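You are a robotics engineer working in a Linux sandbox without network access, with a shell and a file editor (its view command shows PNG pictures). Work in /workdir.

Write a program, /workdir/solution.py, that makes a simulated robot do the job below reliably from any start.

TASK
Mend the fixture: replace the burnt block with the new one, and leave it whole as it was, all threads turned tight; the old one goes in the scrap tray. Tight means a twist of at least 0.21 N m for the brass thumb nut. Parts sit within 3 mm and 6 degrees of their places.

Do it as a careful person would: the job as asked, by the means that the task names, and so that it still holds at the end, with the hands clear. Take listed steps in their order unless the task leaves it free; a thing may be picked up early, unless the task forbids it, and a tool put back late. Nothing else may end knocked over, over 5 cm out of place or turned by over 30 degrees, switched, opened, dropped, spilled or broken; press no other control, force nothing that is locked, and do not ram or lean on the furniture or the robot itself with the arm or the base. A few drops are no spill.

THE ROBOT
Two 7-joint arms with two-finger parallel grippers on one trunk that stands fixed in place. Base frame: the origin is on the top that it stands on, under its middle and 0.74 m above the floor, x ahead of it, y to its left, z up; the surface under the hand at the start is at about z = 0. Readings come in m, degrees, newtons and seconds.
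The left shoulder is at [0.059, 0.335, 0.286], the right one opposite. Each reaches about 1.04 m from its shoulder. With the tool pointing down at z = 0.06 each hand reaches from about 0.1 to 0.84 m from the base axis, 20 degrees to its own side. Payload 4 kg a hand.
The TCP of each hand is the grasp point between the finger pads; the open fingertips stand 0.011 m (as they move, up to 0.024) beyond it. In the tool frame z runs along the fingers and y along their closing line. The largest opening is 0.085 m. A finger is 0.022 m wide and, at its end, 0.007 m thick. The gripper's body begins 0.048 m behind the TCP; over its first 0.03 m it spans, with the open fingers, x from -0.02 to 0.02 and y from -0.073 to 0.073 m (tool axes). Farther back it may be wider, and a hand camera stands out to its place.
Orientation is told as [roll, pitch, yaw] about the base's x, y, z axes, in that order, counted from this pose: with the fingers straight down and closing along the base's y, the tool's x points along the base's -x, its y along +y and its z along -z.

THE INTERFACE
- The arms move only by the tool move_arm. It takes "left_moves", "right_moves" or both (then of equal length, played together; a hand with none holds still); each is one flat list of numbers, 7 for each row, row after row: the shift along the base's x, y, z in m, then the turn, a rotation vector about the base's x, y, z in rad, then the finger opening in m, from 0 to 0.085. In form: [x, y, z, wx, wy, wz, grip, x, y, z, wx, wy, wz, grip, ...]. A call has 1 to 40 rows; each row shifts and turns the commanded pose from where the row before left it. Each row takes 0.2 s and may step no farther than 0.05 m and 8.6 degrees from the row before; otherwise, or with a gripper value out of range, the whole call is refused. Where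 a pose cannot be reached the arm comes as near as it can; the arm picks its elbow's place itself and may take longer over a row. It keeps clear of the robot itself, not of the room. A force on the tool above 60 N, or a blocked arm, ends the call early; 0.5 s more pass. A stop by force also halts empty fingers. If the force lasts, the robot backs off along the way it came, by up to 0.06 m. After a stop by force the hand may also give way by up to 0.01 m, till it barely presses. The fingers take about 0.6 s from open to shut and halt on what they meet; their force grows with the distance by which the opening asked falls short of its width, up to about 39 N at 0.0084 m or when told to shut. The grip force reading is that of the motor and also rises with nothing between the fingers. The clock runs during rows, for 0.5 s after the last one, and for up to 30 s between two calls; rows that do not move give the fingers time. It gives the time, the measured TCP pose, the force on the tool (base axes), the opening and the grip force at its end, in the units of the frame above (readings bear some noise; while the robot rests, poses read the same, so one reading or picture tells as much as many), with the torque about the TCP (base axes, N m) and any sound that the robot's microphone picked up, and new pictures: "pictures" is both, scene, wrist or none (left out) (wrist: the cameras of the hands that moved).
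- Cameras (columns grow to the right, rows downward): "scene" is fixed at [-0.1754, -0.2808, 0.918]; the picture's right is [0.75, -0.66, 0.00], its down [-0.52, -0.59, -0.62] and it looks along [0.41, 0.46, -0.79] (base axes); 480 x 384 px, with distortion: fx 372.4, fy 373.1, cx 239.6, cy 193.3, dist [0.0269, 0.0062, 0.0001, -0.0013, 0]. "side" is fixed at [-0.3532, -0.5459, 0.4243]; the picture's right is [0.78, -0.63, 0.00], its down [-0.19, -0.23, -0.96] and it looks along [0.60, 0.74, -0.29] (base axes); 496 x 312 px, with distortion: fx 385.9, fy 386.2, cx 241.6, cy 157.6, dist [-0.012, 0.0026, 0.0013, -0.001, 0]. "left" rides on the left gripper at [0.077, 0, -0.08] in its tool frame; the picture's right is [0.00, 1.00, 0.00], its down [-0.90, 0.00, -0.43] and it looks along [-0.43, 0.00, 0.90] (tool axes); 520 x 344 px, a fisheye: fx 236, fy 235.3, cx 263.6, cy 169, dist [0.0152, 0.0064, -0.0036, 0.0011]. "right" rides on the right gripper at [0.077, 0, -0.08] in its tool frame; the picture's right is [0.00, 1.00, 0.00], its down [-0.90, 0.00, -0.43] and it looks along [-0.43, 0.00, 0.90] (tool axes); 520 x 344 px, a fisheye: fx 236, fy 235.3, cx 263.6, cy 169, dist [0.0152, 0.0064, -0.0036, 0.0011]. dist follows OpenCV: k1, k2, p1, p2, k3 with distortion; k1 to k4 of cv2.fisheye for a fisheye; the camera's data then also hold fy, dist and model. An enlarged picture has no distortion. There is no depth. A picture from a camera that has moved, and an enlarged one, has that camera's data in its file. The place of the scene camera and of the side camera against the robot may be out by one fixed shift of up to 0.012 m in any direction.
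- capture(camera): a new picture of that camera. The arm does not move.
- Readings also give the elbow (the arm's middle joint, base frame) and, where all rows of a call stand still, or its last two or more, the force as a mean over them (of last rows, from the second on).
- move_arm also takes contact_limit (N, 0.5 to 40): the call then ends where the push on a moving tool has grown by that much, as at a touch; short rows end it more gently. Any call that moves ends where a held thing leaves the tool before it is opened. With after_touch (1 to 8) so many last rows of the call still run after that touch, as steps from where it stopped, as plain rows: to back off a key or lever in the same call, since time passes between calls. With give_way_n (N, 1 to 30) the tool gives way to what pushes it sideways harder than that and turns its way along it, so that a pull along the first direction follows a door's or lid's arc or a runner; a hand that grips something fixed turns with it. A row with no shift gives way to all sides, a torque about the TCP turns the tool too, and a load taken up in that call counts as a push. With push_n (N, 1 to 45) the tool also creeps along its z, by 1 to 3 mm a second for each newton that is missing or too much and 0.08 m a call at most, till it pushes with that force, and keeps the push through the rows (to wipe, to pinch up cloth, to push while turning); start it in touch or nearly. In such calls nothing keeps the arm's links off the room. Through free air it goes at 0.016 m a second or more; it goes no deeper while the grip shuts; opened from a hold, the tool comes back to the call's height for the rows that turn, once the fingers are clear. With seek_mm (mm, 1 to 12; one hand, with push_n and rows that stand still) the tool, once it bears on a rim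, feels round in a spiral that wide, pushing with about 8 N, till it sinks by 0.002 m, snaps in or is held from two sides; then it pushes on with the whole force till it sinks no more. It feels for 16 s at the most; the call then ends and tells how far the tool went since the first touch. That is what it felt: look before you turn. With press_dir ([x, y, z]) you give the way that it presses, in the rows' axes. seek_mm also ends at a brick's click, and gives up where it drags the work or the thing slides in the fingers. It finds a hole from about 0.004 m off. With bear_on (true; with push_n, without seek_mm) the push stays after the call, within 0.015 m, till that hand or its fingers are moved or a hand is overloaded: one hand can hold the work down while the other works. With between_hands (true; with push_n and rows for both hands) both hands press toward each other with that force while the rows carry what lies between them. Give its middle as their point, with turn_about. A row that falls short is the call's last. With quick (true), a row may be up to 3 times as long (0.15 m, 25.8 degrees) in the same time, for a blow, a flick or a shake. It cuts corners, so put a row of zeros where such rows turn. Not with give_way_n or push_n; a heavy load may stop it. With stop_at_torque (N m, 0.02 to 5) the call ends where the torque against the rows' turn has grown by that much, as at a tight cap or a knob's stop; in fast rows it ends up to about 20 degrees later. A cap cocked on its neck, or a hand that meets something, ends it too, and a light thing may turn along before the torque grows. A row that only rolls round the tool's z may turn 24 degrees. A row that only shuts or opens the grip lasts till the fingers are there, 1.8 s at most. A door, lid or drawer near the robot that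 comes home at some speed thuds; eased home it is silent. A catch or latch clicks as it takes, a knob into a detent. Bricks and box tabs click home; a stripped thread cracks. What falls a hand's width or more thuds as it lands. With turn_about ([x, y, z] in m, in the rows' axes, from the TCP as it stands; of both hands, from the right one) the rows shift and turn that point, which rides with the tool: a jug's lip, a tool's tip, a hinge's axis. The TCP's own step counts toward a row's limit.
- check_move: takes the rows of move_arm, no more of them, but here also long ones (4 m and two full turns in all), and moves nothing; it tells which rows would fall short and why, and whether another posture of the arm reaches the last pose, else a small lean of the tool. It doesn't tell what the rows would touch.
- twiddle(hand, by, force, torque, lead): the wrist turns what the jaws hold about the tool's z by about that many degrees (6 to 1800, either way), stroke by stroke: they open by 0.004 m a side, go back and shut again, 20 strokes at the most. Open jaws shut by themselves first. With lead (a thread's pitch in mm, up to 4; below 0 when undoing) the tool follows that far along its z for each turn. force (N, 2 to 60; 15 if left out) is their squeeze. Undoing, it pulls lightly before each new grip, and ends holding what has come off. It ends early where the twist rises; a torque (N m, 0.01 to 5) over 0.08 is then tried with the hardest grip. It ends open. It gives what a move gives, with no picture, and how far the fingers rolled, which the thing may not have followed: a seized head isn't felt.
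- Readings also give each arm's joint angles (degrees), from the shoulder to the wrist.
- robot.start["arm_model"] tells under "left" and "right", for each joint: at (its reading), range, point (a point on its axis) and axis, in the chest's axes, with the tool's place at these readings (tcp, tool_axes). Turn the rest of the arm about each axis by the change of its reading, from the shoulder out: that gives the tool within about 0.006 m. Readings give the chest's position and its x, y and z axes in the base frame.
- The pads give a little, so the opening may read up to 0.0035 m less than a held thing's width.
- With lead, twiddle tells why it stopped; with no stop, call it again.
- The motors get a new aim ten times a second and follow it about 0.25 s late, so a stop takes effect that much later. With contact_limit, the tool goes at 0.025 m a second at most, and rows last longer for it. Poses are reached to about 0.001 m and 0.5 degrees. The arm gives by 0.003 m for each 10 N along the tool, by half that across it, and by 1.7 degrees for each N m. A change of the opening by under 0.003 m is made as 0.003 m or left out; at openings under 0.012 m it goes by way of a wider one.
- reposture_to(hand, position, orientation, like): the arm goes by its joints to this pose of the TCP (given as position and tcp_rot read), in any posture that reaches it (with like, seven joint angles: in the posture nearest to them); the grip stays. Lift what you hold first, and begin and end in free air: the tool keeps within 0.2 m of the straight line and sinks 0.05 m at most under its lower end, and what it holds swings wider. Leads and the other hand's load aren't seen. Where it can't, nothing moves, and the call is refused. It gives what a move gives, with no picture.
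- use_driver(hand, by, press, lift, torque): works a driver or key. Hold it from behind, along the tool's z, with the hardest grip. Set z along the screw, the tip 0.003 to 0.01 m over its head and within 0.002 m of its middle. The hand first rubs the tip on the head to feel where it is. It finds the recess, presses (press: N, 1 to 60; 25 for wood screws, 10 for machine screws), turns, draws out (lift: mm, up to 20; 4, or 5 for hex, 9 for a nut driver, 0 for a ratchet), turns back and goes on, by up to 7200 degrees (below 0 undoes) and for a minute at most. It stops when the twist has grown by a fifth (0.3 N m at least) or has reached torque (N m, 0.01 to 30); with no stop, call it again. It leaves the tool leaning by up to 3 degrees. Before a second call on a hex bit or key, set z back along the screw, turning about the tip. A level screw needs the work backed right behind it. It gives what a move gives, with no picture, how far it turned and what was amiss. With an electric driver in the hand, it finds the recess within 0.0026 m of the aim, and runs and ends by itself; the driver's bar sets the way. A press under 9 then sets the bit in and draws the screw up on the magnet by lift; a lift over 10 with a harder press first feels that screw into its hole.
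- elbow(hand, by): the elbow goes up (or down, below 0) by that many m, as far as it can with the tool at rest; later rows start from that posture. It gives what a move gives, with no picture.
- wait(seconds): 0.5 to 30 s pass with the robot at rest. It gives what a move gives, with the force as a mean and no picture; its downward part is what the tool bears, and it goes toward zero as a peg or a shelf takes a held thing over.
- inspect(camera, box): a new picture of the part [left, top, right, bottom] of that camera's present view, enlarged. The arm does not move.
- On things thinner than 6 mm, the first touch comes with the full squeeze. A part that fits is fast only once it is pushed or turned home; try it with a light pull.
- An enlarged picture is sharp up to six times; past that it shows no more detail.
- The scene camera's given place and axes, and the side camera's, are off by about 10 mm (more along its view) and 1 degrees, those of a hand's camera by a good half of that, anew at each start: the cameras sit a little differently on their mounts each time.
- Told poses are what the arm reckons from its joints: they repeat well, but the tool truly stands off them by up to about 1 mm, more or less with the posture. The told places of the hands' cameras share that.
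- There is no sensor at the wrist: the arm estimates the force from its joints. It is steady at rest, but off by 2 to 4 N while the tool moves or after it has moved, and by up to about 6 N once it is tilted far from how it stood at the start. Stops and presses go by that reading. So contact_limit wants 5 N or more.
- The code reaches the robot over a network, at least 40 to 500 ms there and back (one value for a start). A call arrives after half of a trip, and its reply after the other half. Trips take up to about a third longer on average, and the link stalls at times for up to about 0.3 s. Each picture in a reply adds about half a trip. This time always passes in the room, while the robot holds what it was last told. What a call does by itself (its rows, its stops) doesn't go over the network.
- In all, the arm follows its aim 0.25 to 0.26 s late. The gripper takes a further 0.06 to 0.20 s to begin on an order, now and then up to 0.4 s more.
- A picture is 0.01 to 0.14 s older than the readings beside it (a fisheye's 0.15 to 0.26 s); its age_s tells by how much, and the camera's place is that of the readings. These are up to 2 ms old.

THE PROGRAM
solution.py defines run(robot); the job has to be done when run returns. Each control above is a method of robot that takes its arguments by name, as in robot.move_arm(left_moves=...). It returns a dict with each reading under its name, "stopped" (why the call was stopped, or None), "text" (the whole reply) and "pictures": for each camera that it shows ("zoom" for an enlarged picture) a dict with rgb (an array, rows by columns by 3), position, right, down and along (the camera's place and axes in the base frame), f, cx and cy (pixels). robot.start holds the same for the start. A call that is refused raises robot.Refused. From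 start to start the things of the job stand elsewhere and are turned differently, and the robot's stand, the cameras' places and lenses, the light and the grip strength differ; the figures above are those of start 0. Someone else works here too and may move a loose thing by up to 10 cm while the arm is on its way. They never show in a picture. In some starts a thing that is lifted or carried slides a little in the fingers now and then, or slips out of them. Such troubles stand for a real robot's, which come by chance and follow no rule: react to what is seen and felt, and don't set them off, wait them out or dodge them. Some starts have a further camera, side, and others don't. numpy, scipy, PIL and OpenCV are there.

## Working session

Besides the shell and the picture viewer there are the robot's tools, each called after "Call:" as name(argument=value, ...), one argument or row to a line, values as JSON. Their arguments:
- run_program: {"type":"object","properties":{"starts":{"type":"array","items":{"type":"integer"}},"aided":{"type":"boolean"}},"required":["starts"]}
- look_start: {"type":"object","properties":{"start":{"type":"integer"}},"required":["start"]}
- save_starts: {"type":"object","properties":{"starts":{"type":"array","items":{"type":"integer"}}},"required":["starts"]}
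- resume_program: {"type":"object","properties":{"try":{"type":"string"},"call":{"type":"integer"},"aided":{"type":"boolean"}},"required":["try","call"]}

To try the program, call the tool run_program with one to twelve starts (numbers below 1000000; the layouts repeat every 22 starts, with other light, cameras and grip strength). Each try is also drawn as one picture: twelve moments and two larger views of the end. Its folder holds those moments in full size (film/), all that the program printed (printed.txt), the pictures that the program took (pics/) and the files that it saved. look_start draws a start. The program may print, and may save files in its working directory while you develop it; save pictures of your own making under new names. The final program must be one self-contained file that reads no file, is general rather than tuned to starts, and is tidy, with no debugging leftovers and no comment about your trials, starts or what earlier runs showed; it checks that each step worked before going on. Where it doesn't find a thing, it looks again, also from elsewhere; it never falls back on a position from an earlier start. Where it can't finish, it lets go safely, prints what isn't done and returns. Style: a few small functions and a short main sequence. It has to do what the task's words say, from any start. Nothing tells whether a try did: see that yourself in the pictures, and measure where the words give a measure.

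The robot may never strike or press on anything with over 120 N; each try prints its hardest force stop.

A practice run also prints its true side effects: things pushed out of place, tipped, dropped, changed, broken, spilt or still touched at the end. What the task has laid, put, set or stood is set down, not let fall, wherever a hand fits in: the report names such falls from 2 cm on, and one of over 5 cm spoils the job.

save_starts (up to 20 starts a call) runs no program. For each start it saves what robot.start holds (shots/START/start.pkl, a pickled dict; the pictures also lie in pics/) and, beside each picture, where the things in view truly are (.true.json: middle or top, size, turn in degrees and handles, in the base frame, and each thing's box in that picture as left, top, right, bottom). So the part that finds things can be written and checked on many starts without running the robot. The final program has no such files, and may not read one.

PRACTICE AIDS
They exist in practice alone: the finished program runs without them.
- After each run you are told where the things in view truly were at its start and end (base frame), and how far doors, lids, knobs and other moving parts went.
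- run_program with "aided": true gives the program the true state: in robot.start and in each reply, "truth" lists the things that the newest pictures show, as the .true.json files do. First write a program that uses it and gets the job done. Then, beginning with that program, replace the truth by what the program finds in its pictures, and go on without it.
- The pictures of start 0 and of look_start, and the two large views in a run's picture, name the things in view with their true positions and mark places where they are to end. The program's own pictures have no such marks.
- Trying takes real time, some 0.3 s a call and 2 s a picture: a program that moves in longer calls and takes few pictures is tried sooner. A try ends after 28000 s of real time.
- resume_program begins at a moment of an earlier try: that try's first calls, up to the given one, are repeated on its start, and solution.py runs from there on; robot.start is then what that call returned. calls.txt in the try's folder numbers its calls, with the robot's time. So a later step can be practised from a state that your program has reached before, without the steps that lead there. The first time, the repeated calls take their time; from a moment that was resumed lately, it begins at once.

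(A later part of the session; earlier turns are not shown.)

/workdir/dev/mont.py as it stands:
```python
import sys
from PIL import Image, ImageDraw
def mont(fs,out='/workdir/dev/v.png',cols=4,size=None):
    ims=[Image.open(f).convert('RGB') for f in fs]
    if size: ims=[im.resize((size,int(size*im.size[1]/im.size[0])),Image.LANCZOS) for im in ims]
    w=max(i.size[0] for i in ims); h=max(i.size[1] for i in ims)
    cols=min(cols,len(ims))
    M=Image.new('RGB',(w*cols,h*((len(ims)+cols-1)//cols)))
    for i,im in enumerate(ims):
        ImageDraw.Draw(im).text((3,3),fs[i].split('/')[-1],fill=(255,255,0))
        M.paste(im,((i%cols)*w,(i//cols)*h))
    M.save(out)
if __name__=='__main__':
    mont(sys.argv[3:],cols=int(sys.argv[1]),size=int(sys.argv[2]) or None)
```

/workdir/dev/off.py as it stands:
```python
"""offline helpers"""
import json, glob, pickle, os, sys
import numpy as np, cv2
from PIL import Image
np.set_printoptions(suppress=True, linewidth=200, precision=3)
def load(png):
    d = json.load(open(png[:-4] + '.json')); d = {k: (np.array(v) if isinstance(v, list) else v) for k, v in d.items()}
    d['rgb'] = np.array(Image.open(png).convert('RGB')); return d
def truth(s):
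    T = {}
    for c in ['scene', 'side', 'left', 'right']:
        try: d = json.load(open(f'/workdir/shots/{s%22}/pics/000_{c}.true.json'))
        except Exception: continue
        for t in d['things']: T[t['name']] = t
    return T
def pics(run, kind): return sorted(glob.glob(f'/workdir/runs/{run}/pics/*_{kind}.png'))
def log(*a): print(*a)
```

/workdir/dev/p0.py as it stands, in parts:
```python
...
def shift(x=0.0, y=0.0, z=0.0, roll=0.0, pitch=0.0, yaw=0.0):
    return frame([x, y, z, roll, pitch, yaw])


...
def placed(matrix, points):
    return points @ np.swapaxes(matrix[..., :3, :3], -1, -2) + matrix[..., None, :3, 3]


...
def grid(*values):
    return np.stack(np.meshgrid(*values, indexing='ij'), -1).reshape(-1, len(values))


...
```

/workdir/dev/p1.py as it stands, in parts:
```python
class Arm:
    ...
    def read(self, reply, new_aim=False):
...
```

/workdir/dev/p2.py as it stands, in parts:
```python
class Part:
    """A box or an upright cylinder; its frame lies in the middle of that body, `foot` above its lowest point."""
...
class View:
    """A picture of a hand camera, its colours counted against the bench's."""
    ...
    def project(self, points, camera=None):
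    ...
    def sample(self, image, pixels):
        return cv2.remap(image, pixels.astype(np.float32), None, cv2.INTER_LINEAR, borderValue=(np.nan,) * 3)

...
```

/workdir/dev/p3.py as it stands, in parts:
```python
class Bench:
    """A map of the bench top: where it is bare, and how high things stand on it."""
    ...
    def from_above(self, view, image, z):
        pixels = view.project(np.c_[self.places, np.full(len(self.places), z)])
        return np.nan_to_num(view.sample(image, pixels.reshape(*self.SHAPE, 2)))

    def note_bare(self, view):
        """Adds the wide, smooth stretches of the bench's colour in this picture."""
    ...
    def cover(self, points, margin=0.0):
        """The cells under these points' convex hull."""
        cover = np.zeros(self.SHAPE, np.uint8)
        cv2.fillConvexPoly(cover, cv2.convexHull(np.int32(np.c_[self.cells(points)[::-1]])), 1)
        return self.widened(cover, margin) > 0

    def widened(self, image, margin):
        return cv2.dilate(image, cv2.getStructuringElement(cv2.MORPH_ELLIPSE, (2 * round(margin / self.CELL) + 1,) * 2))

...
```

View /workdir/start0/pics/000_scene.png

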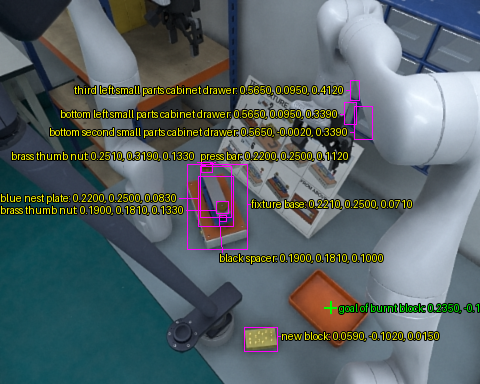

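View /workdir/dev/v.png

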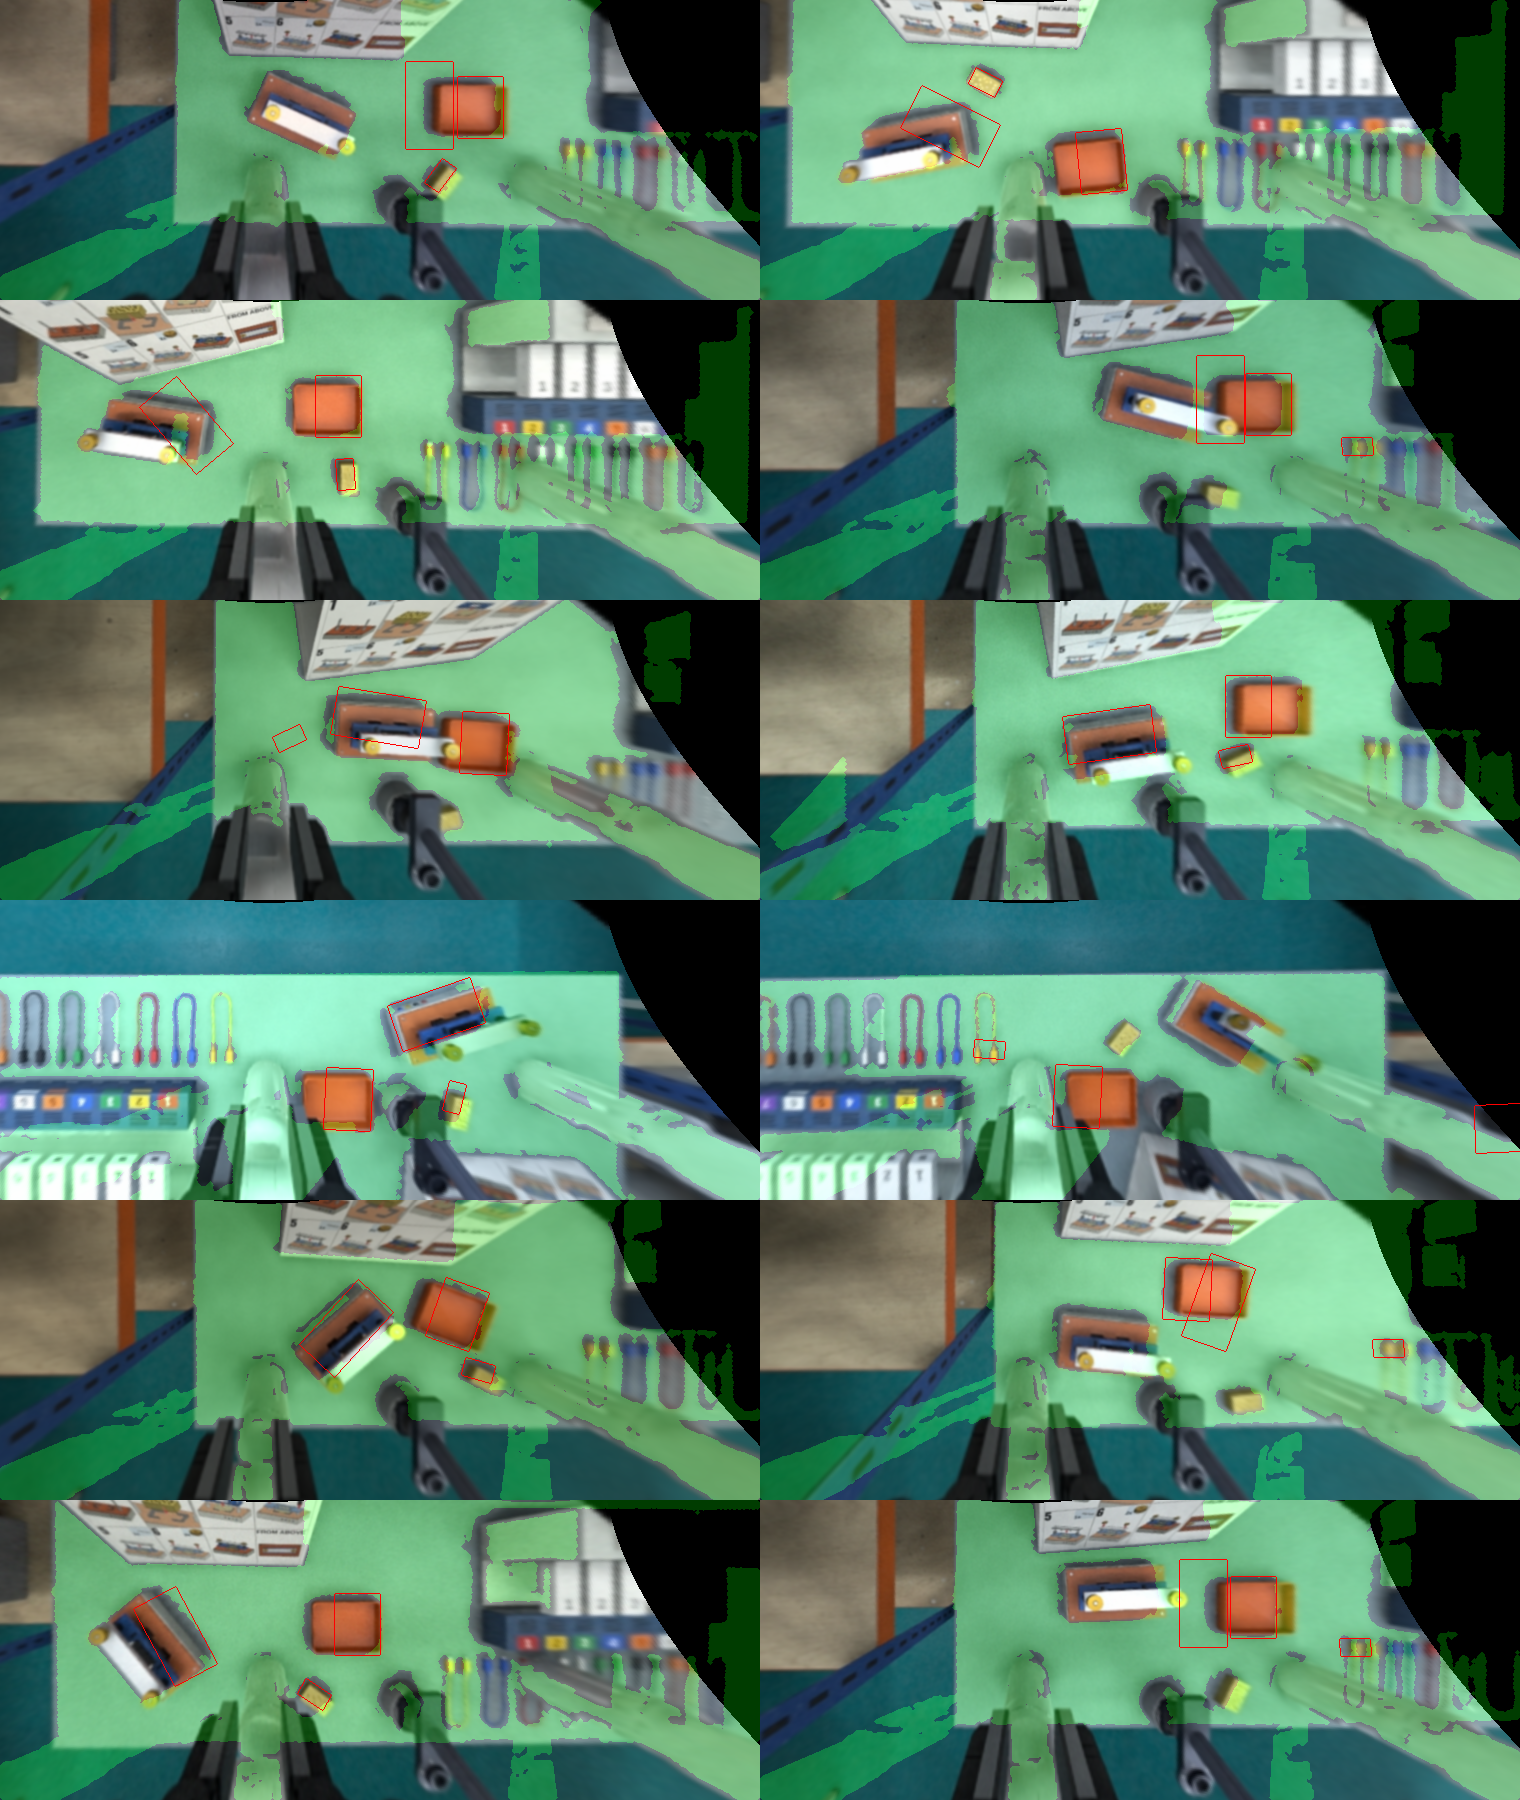

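```bash
cd /workdir; cat > /tmp/t3.py <<'E'
import sys,time; sys.path.insert(0,'/workdir/dev')
from off import *
for f in ('p0','p2','p3'): exec(open(f'/workdir/dev/{f}.py').read())
s=0;run=f'012_start{s}'; V=[]; b=Bench()
for side in ('left','right'):
    p=load(pics(run,side)[1]); v=View(p,np.eye(4),np.ones(3)*100)
    uv=v.project(grid(np.linspace(0,.3,30),np.linspace(-.25,.25,50)+(0.2 if side=='left' else -0.1),[0]))
    V.append(View(p,np.eye(4),np.nanmedian(v.sample(v.rgb,uv[None])[0],axis=0))); b.note_bare(V[-1])
part=Part('tray','orange',(0.152,0.112,0.03))
ims=[]
for v in V:
    c=b.from_above(v,v.classes['orange'].clip(0,1),0.015); ims.append(c)
    turned=shift(yaw=np.pi/2,z=0.015)
    shape = b.cover(placed(turned, part.corners) + [*b.CORNER + 60 * b.CELL, 0])[:121, :121].astype(np.float32)
    band=b.widened(shape,0.015)-shape
    print(shape.sum(),band.sum(),np.ptp(np.nonzero(shape),axis=1),c.dtype)
    inner=cv2.filter2D(np.float32(c),-1,shape/shape.sum()-band/band.sum()); print(inner.max()); ims.append(inner.clip(0,1))
Image.fromarray((np.vstack(ims)*255).astype(np.uint8)[::-1,::-1]).resize((380,600)).save('dev/v.png')
print(cv2.__version__)
E
python3 /tmp/t3.py
```

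```text
2745.0 1368.0 [44 60] float32
0.49740142
2745.0 1368.0 [44 60] float32
0.50215125
4.12.0
```

```bash
cd /workdir; cat >> /tmp/t3.py <<'E'
print(c.max(), (c>0.9).sum(), inner.shape, np.unravel_index(inner.argmax(),inner.shape))
k=shape/shape.sum()-band/band.sum(); print(k.dtype,k.sum(),k.shape, np.mean(np.nonzero(shape),axis=1))
from scipy.signal import fftconvolve
i2=fftconvolve(c,k[::-1,::-1],'same'); print(i2.max())
E
python3 /tmp/t3.py
```

```text
2745.0 1368.0 [44 60] float32
0.49740142
2745.0 1368.0 [44 60] float32
0.50215125
4.12.0
1.0 5975 (300, 760) (np.int64(195), np.int64(294))
float32 -2.9802322e-08 (121, 121) [60. 60.]
0.50215125
```

View /workdir/dev/v.png

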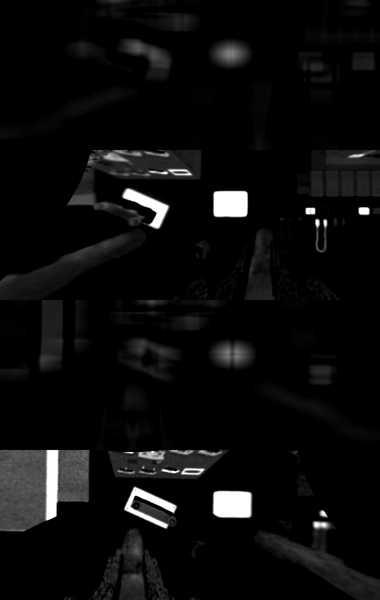

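```bash
cd /workdir; grep -h -i "twiddle" runs/*/calls.txt | head -8; grep -h -i -E "roll|stroke|came off|twist" runs/00[5-9]*/printed.txt runs/010*/printed.txt | cut -c1-330 | head -14; ls runs/009_start0 runs/010_start0 runs/010_start0/film runs/010_start0/pics | head -80; cat shots/0/pics/000_scene.true.json | python3 -c "
import json,sys
for t in json.load(sys.stdin)['things']:
    if 'drawer' not in t['name']: print(t)"
```

```text
10 45.7 s twiddle
13 114.8 s twiddle
10 45.7 s twiddle
13 114.8 s twiddle
10 45.7 s twiddle
13 114.8 s twiddle
     EXTRA ['fingers rolled: -360.0', 'strokes: 3']
fingers rolled: -360.0
strokes: 3 44.29623293876648
     EXTRA ['fingers rolled: -720.0', 'strokes: 5']
roll 2.7 t 121.7 [0.1897, 0.1809, 0.1561] [-0.3, -0.1, 155.7] F [-2.1, 0.2, 0.5] T [0.14, -0.23, -0.23] o 0.042 0.1 q [107.3, 47.5, 59.6, 84.4, -42.1, 72.0, -67.2] None
roll 6.7 t 127.3 [0.1907, 0.1816, 0.1573] [-0.2, -0.3, 66.1] F [-0.3, 1.1, 1.2] T [0.23, -0.3, -0.05] o 0.028 22.6 q [43.5, 55.7, -68.6, 81.0, 52.2, 77.9, 132.4] None
roll 3.1 t 135.4 [0.1897, 0.1811, 0.1572] [-0.4, -0.1, 155.8] F [-0.7, -0.8, -0.3] T [0.26, -0.12, -0.06] o 0.04 0.1 q [107.1, 47.3, 59.3, 84.3, -41.8, 71.9, -67.3] None
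roll 6.8 t 141.3 [0.1908, 0.1817, 0.1583] [-0.2, 0.0, 66.3] F [0.5, 0.9, 0.9] T [0.3, -0.37, -0.07] o 0.028 22.9 q [43.5, 55.8, -68.6, 80.6, 52.0, 78.3, 132.9] None
roll 2.7 t 149.5 [0.1897, 0.1807, 0.1581] [-0.4, -0.1, 155.9] F [-1.5, 0.0, 0.1] T [0.12, -0.11, -0.05] o 0.04 0.0 q [107.1, 47.1, 59.1, 84.3, -41.6, 71.8, -67.4] None
roll 6.5 t 155.4 [0.1906, 0.1816, 0.1595] [-0.2, 0.0, 66.0] F [1.2, 1.2, 0.2] T [0.25, -0.18, -0.08] o 0.028 22.7 q [43.5, 55.7, -68.8, 80.6, 52.0, 78.4, 132.6] None
roll 2.7 t 163.5 [0.1892, 0.1807, 0.16] [-0.3, -0.1, 155.7] F [-1.2, -1.9, -0.3] T [0.3, -0.12, -0.06] o 0.04 0.1 q [107.8, 47.7, 60.8, 84.2, -42.6, 72.8, -66.9] None
roll 7.6 t 169.1 [0.1909, 0.1817, 0.1606] [-0.2, -0.2, 65.8] F [0.2, 0.7, -0.1] T [0.3, -0.19, -0.1] o 0.028 23.6 q [42.4, 58.6, -74.2, 80.6, 56.4, 81.7, 129.8] None
roll 2.7 t 177.4 [0.189, 0.1809, 0.1614] [-0.2, 0.1, 155.8] F [-0.9, -0.4, -0.2] T [0.18, -0.05, -0.06] o 0.04 0.1 q [107.7, 47.5, 60.5, 83.9, -42.1, 72.9, -67.2] None
roll 8.2 t 183.0 [0.1906, 0.1815, 0.1625] [0.1, 0.0, 65.9] F [1.5, 1.3, -0.1] T [0.25, -0.09, -0.08] o 0.028 22.6 q [42.3, 58.5, -74.2, 80.4, 55.9, 81.8, 130.2] None
runs/009_start0:
calls.txt
film
film.png
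pics
printed.txt
solution.py

runs/010_start0:
calls.txt
film
film.png
pics
printed.txt
solution.py

runs/010_start0/film:
00_0s.png
01_19s.png
02_38s.png
03_62s.png
04_79s.png
05_98s.png
06_119s.png
07_146s.png
08_180s.png
09_228s.png
10_278s.png
11_314s.png

runs/010_start0/pics:
058_right.json
058_right.png
059_zoom.json
059_zoom.png
066_right.json
066_right.png
067_zoom.json
067_zoom.png
104_right.json
104_right.png
105_zoom.json
105_zoom.png
111_right.json
111_right.png
112_zoom.json
112_zoom.png
116_right.json
116_right.png
117_zoom.json
117_zoom.png
118_right.json
118_right.png
119_zoom.json
119_zoom.png
123_right.json
123_right.png
124_zoom.json
124_zoom.png
125_side.json
125_side.png
126_zoom.json
126_zoom.png
133_right.json
133_right.png
134_zoom.json
134_zoom.png
137_right.json
137_right.png
138_zoom.json
138_zoom.png
139_right.json
139_right.png
140_zoom.json
140_zoom.png
{'name': 'fixture base', 'centre': [0.221, 0.25, 0.071], 'size': [0.22, 0.12, 0.141], 'yaw': -114.0, 'tilt': 0, 'foot_top_z': [0.0, 0.141], 'box': [187, 164, 247, 249]}
{'name': 'new block', 'centre': [0.059, -0.102, 0.015], 'size': [0.072, 0.04, 0.03], 'yaw': -37.0, 'tilt': 0, 'foot_top_z': [0.0, 0.03], 'box': [244, 327, 277, 351]}
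{'name': 'blue nest plate', 'centre': [0.22, 0.25, 0.083], 'size': [0.18, 0.052, 0.012], 'yaw': -114.0, 'tilt': 0, 'foot_top_z': [0.077, 0.089], 'box': [198, 176, 233, 226]}
{'name': 'black spacer', 'centre': [0.251, 0.319, 0.1], 'size': [0.02, 0.02, 0.03], 'yaw': -114.0, 'tilt': 0, 'foot_top_z': [0.085, 0.115]}
{'name': 'black spacer', 'centre': [0.19, 0.181, 0.1], 'size': [0.02, 0.02, 0.03], 'yaw': -114.0, 'tilt': 0, 'foot_top_z': [0.085, 0.115], 'box': [219, 215, 226, 221]}
{'name': 'press bar', 'centre': [0.22, 0.25, 0.112], 'size': [0.18, 0.036, 0.026], 'yaw': -114.0, 'tilt': 0, 'foot_top_z': [0.099, 0.125], 'box': [200, 166, 231, 217]}
{'name': 'brass thumb nut', 'centre': [0.251, 0.319, 0.133], 'size': [0.028, 0.028, 0.016], 'yaw': -114.0, 'tilt': 0, 'foot_top_z': [0.125, 0.141], 'box': [201, 162, 212, 172]}
{'name': 'brass thumb nut', 'centre': [0.19, 0.181, 0.133], 'size': [0.028, 0.028, 0.016], 'yaw': -114.0, 'tilt': 0, 'foot_top_z': [0.125, 0.141], 'box': [216, 201, 228, 213]}
{'name': 'burnt block', 'centre': [0.22, 0.25, 0.067], 'size': [0.072, 0.04, 0.03], 'yaw': -114.0, 'tilt': 0, 'foot_top_z': [0.052, 0.082]}
{'name': 'scrap tray', 'top': [0.235, -0.16, 0.004], 'size': [0.152, 0.112], 'yaw': -90.0}
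```

```bash
cd /workdir; python3 dev/mont.py 4 400 runs/010_start0/pics/{105,112,117,119,124,126,134,138}_zoom.png runs/004_start0/pics/*_zoom.png; ls runs/004_start0/pics/*_zoom.png | wc -l
```

```text
8
```

View /workdir/dev/v.png

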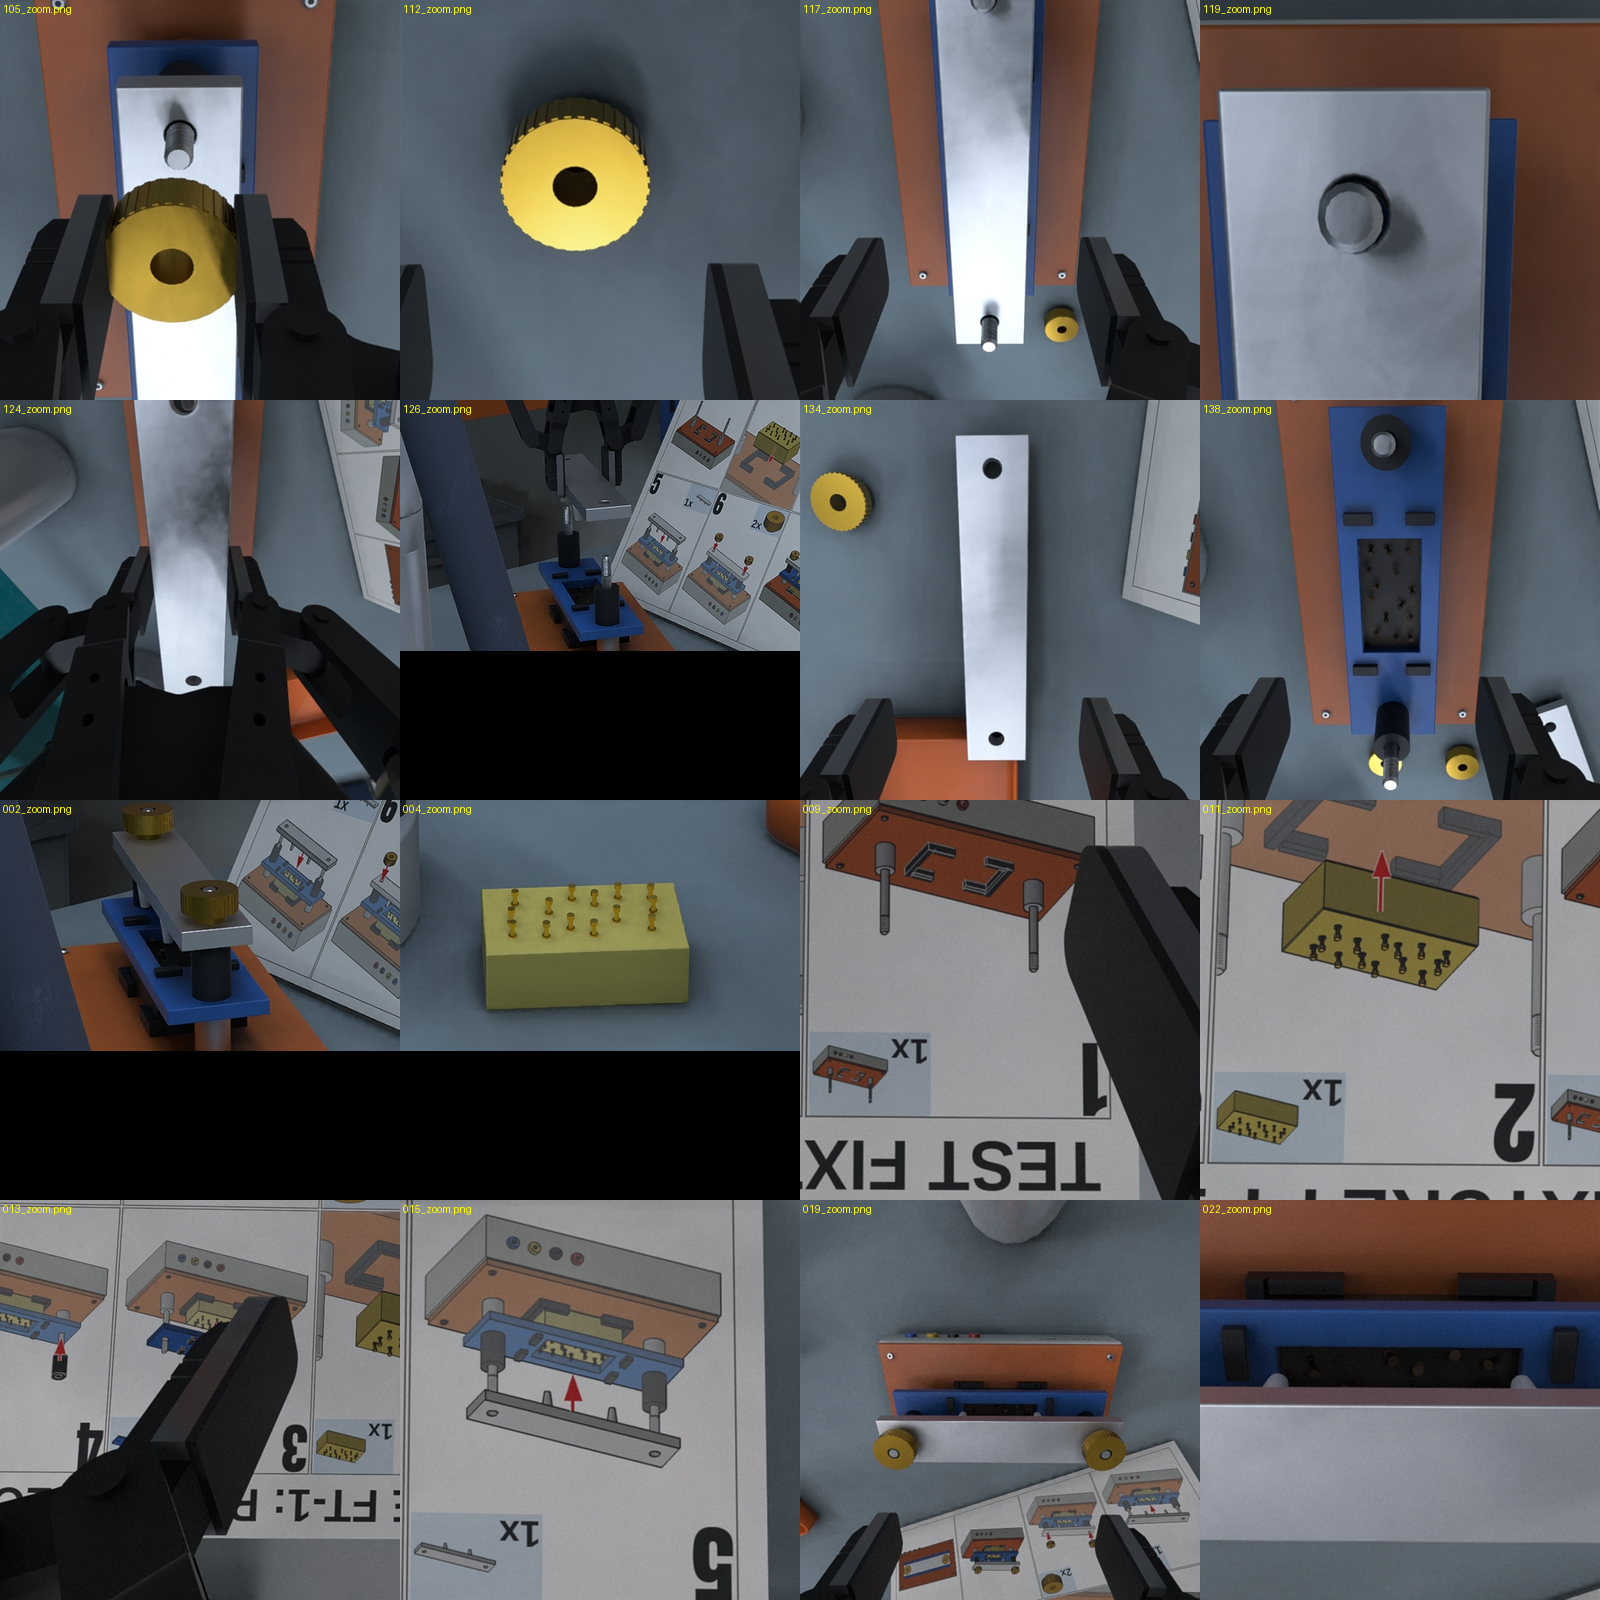

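```bash
cd /workdir; grep -h "twiddle" runs/00*/solution.py | sort | uniq; grep -h -B3 -A3 "fingers rolled" runs/006_start0/printed.txt runs/007_start0/printed.txt | cut -c1-260 | head -24; python3 - <<'E'
from PIL import Image
import glob
fs=sorted(glob.glob('runs/012_start21/film/*.png'))+sorted(glob.glob('runs/012_start2/film/*.png'))
print(Image.open(fs[0]).size)
E
python3 dev/mont.py 3 520 runs/010_start0/pics/125_side.png runs/012_start21/film/0[79]*.png runs/012_start2/film/0[479]*.png
```

```text
    x.upd(robot.twiddle(hand='right',by=-360,lead=-1.0)); x.show('tw'); print(x.st['text'], time.time()-t)
    x.upd(robot.twiddle(hand='right',by=-720,lead=-1.0)); x.show('tw')
(640, 400)
```

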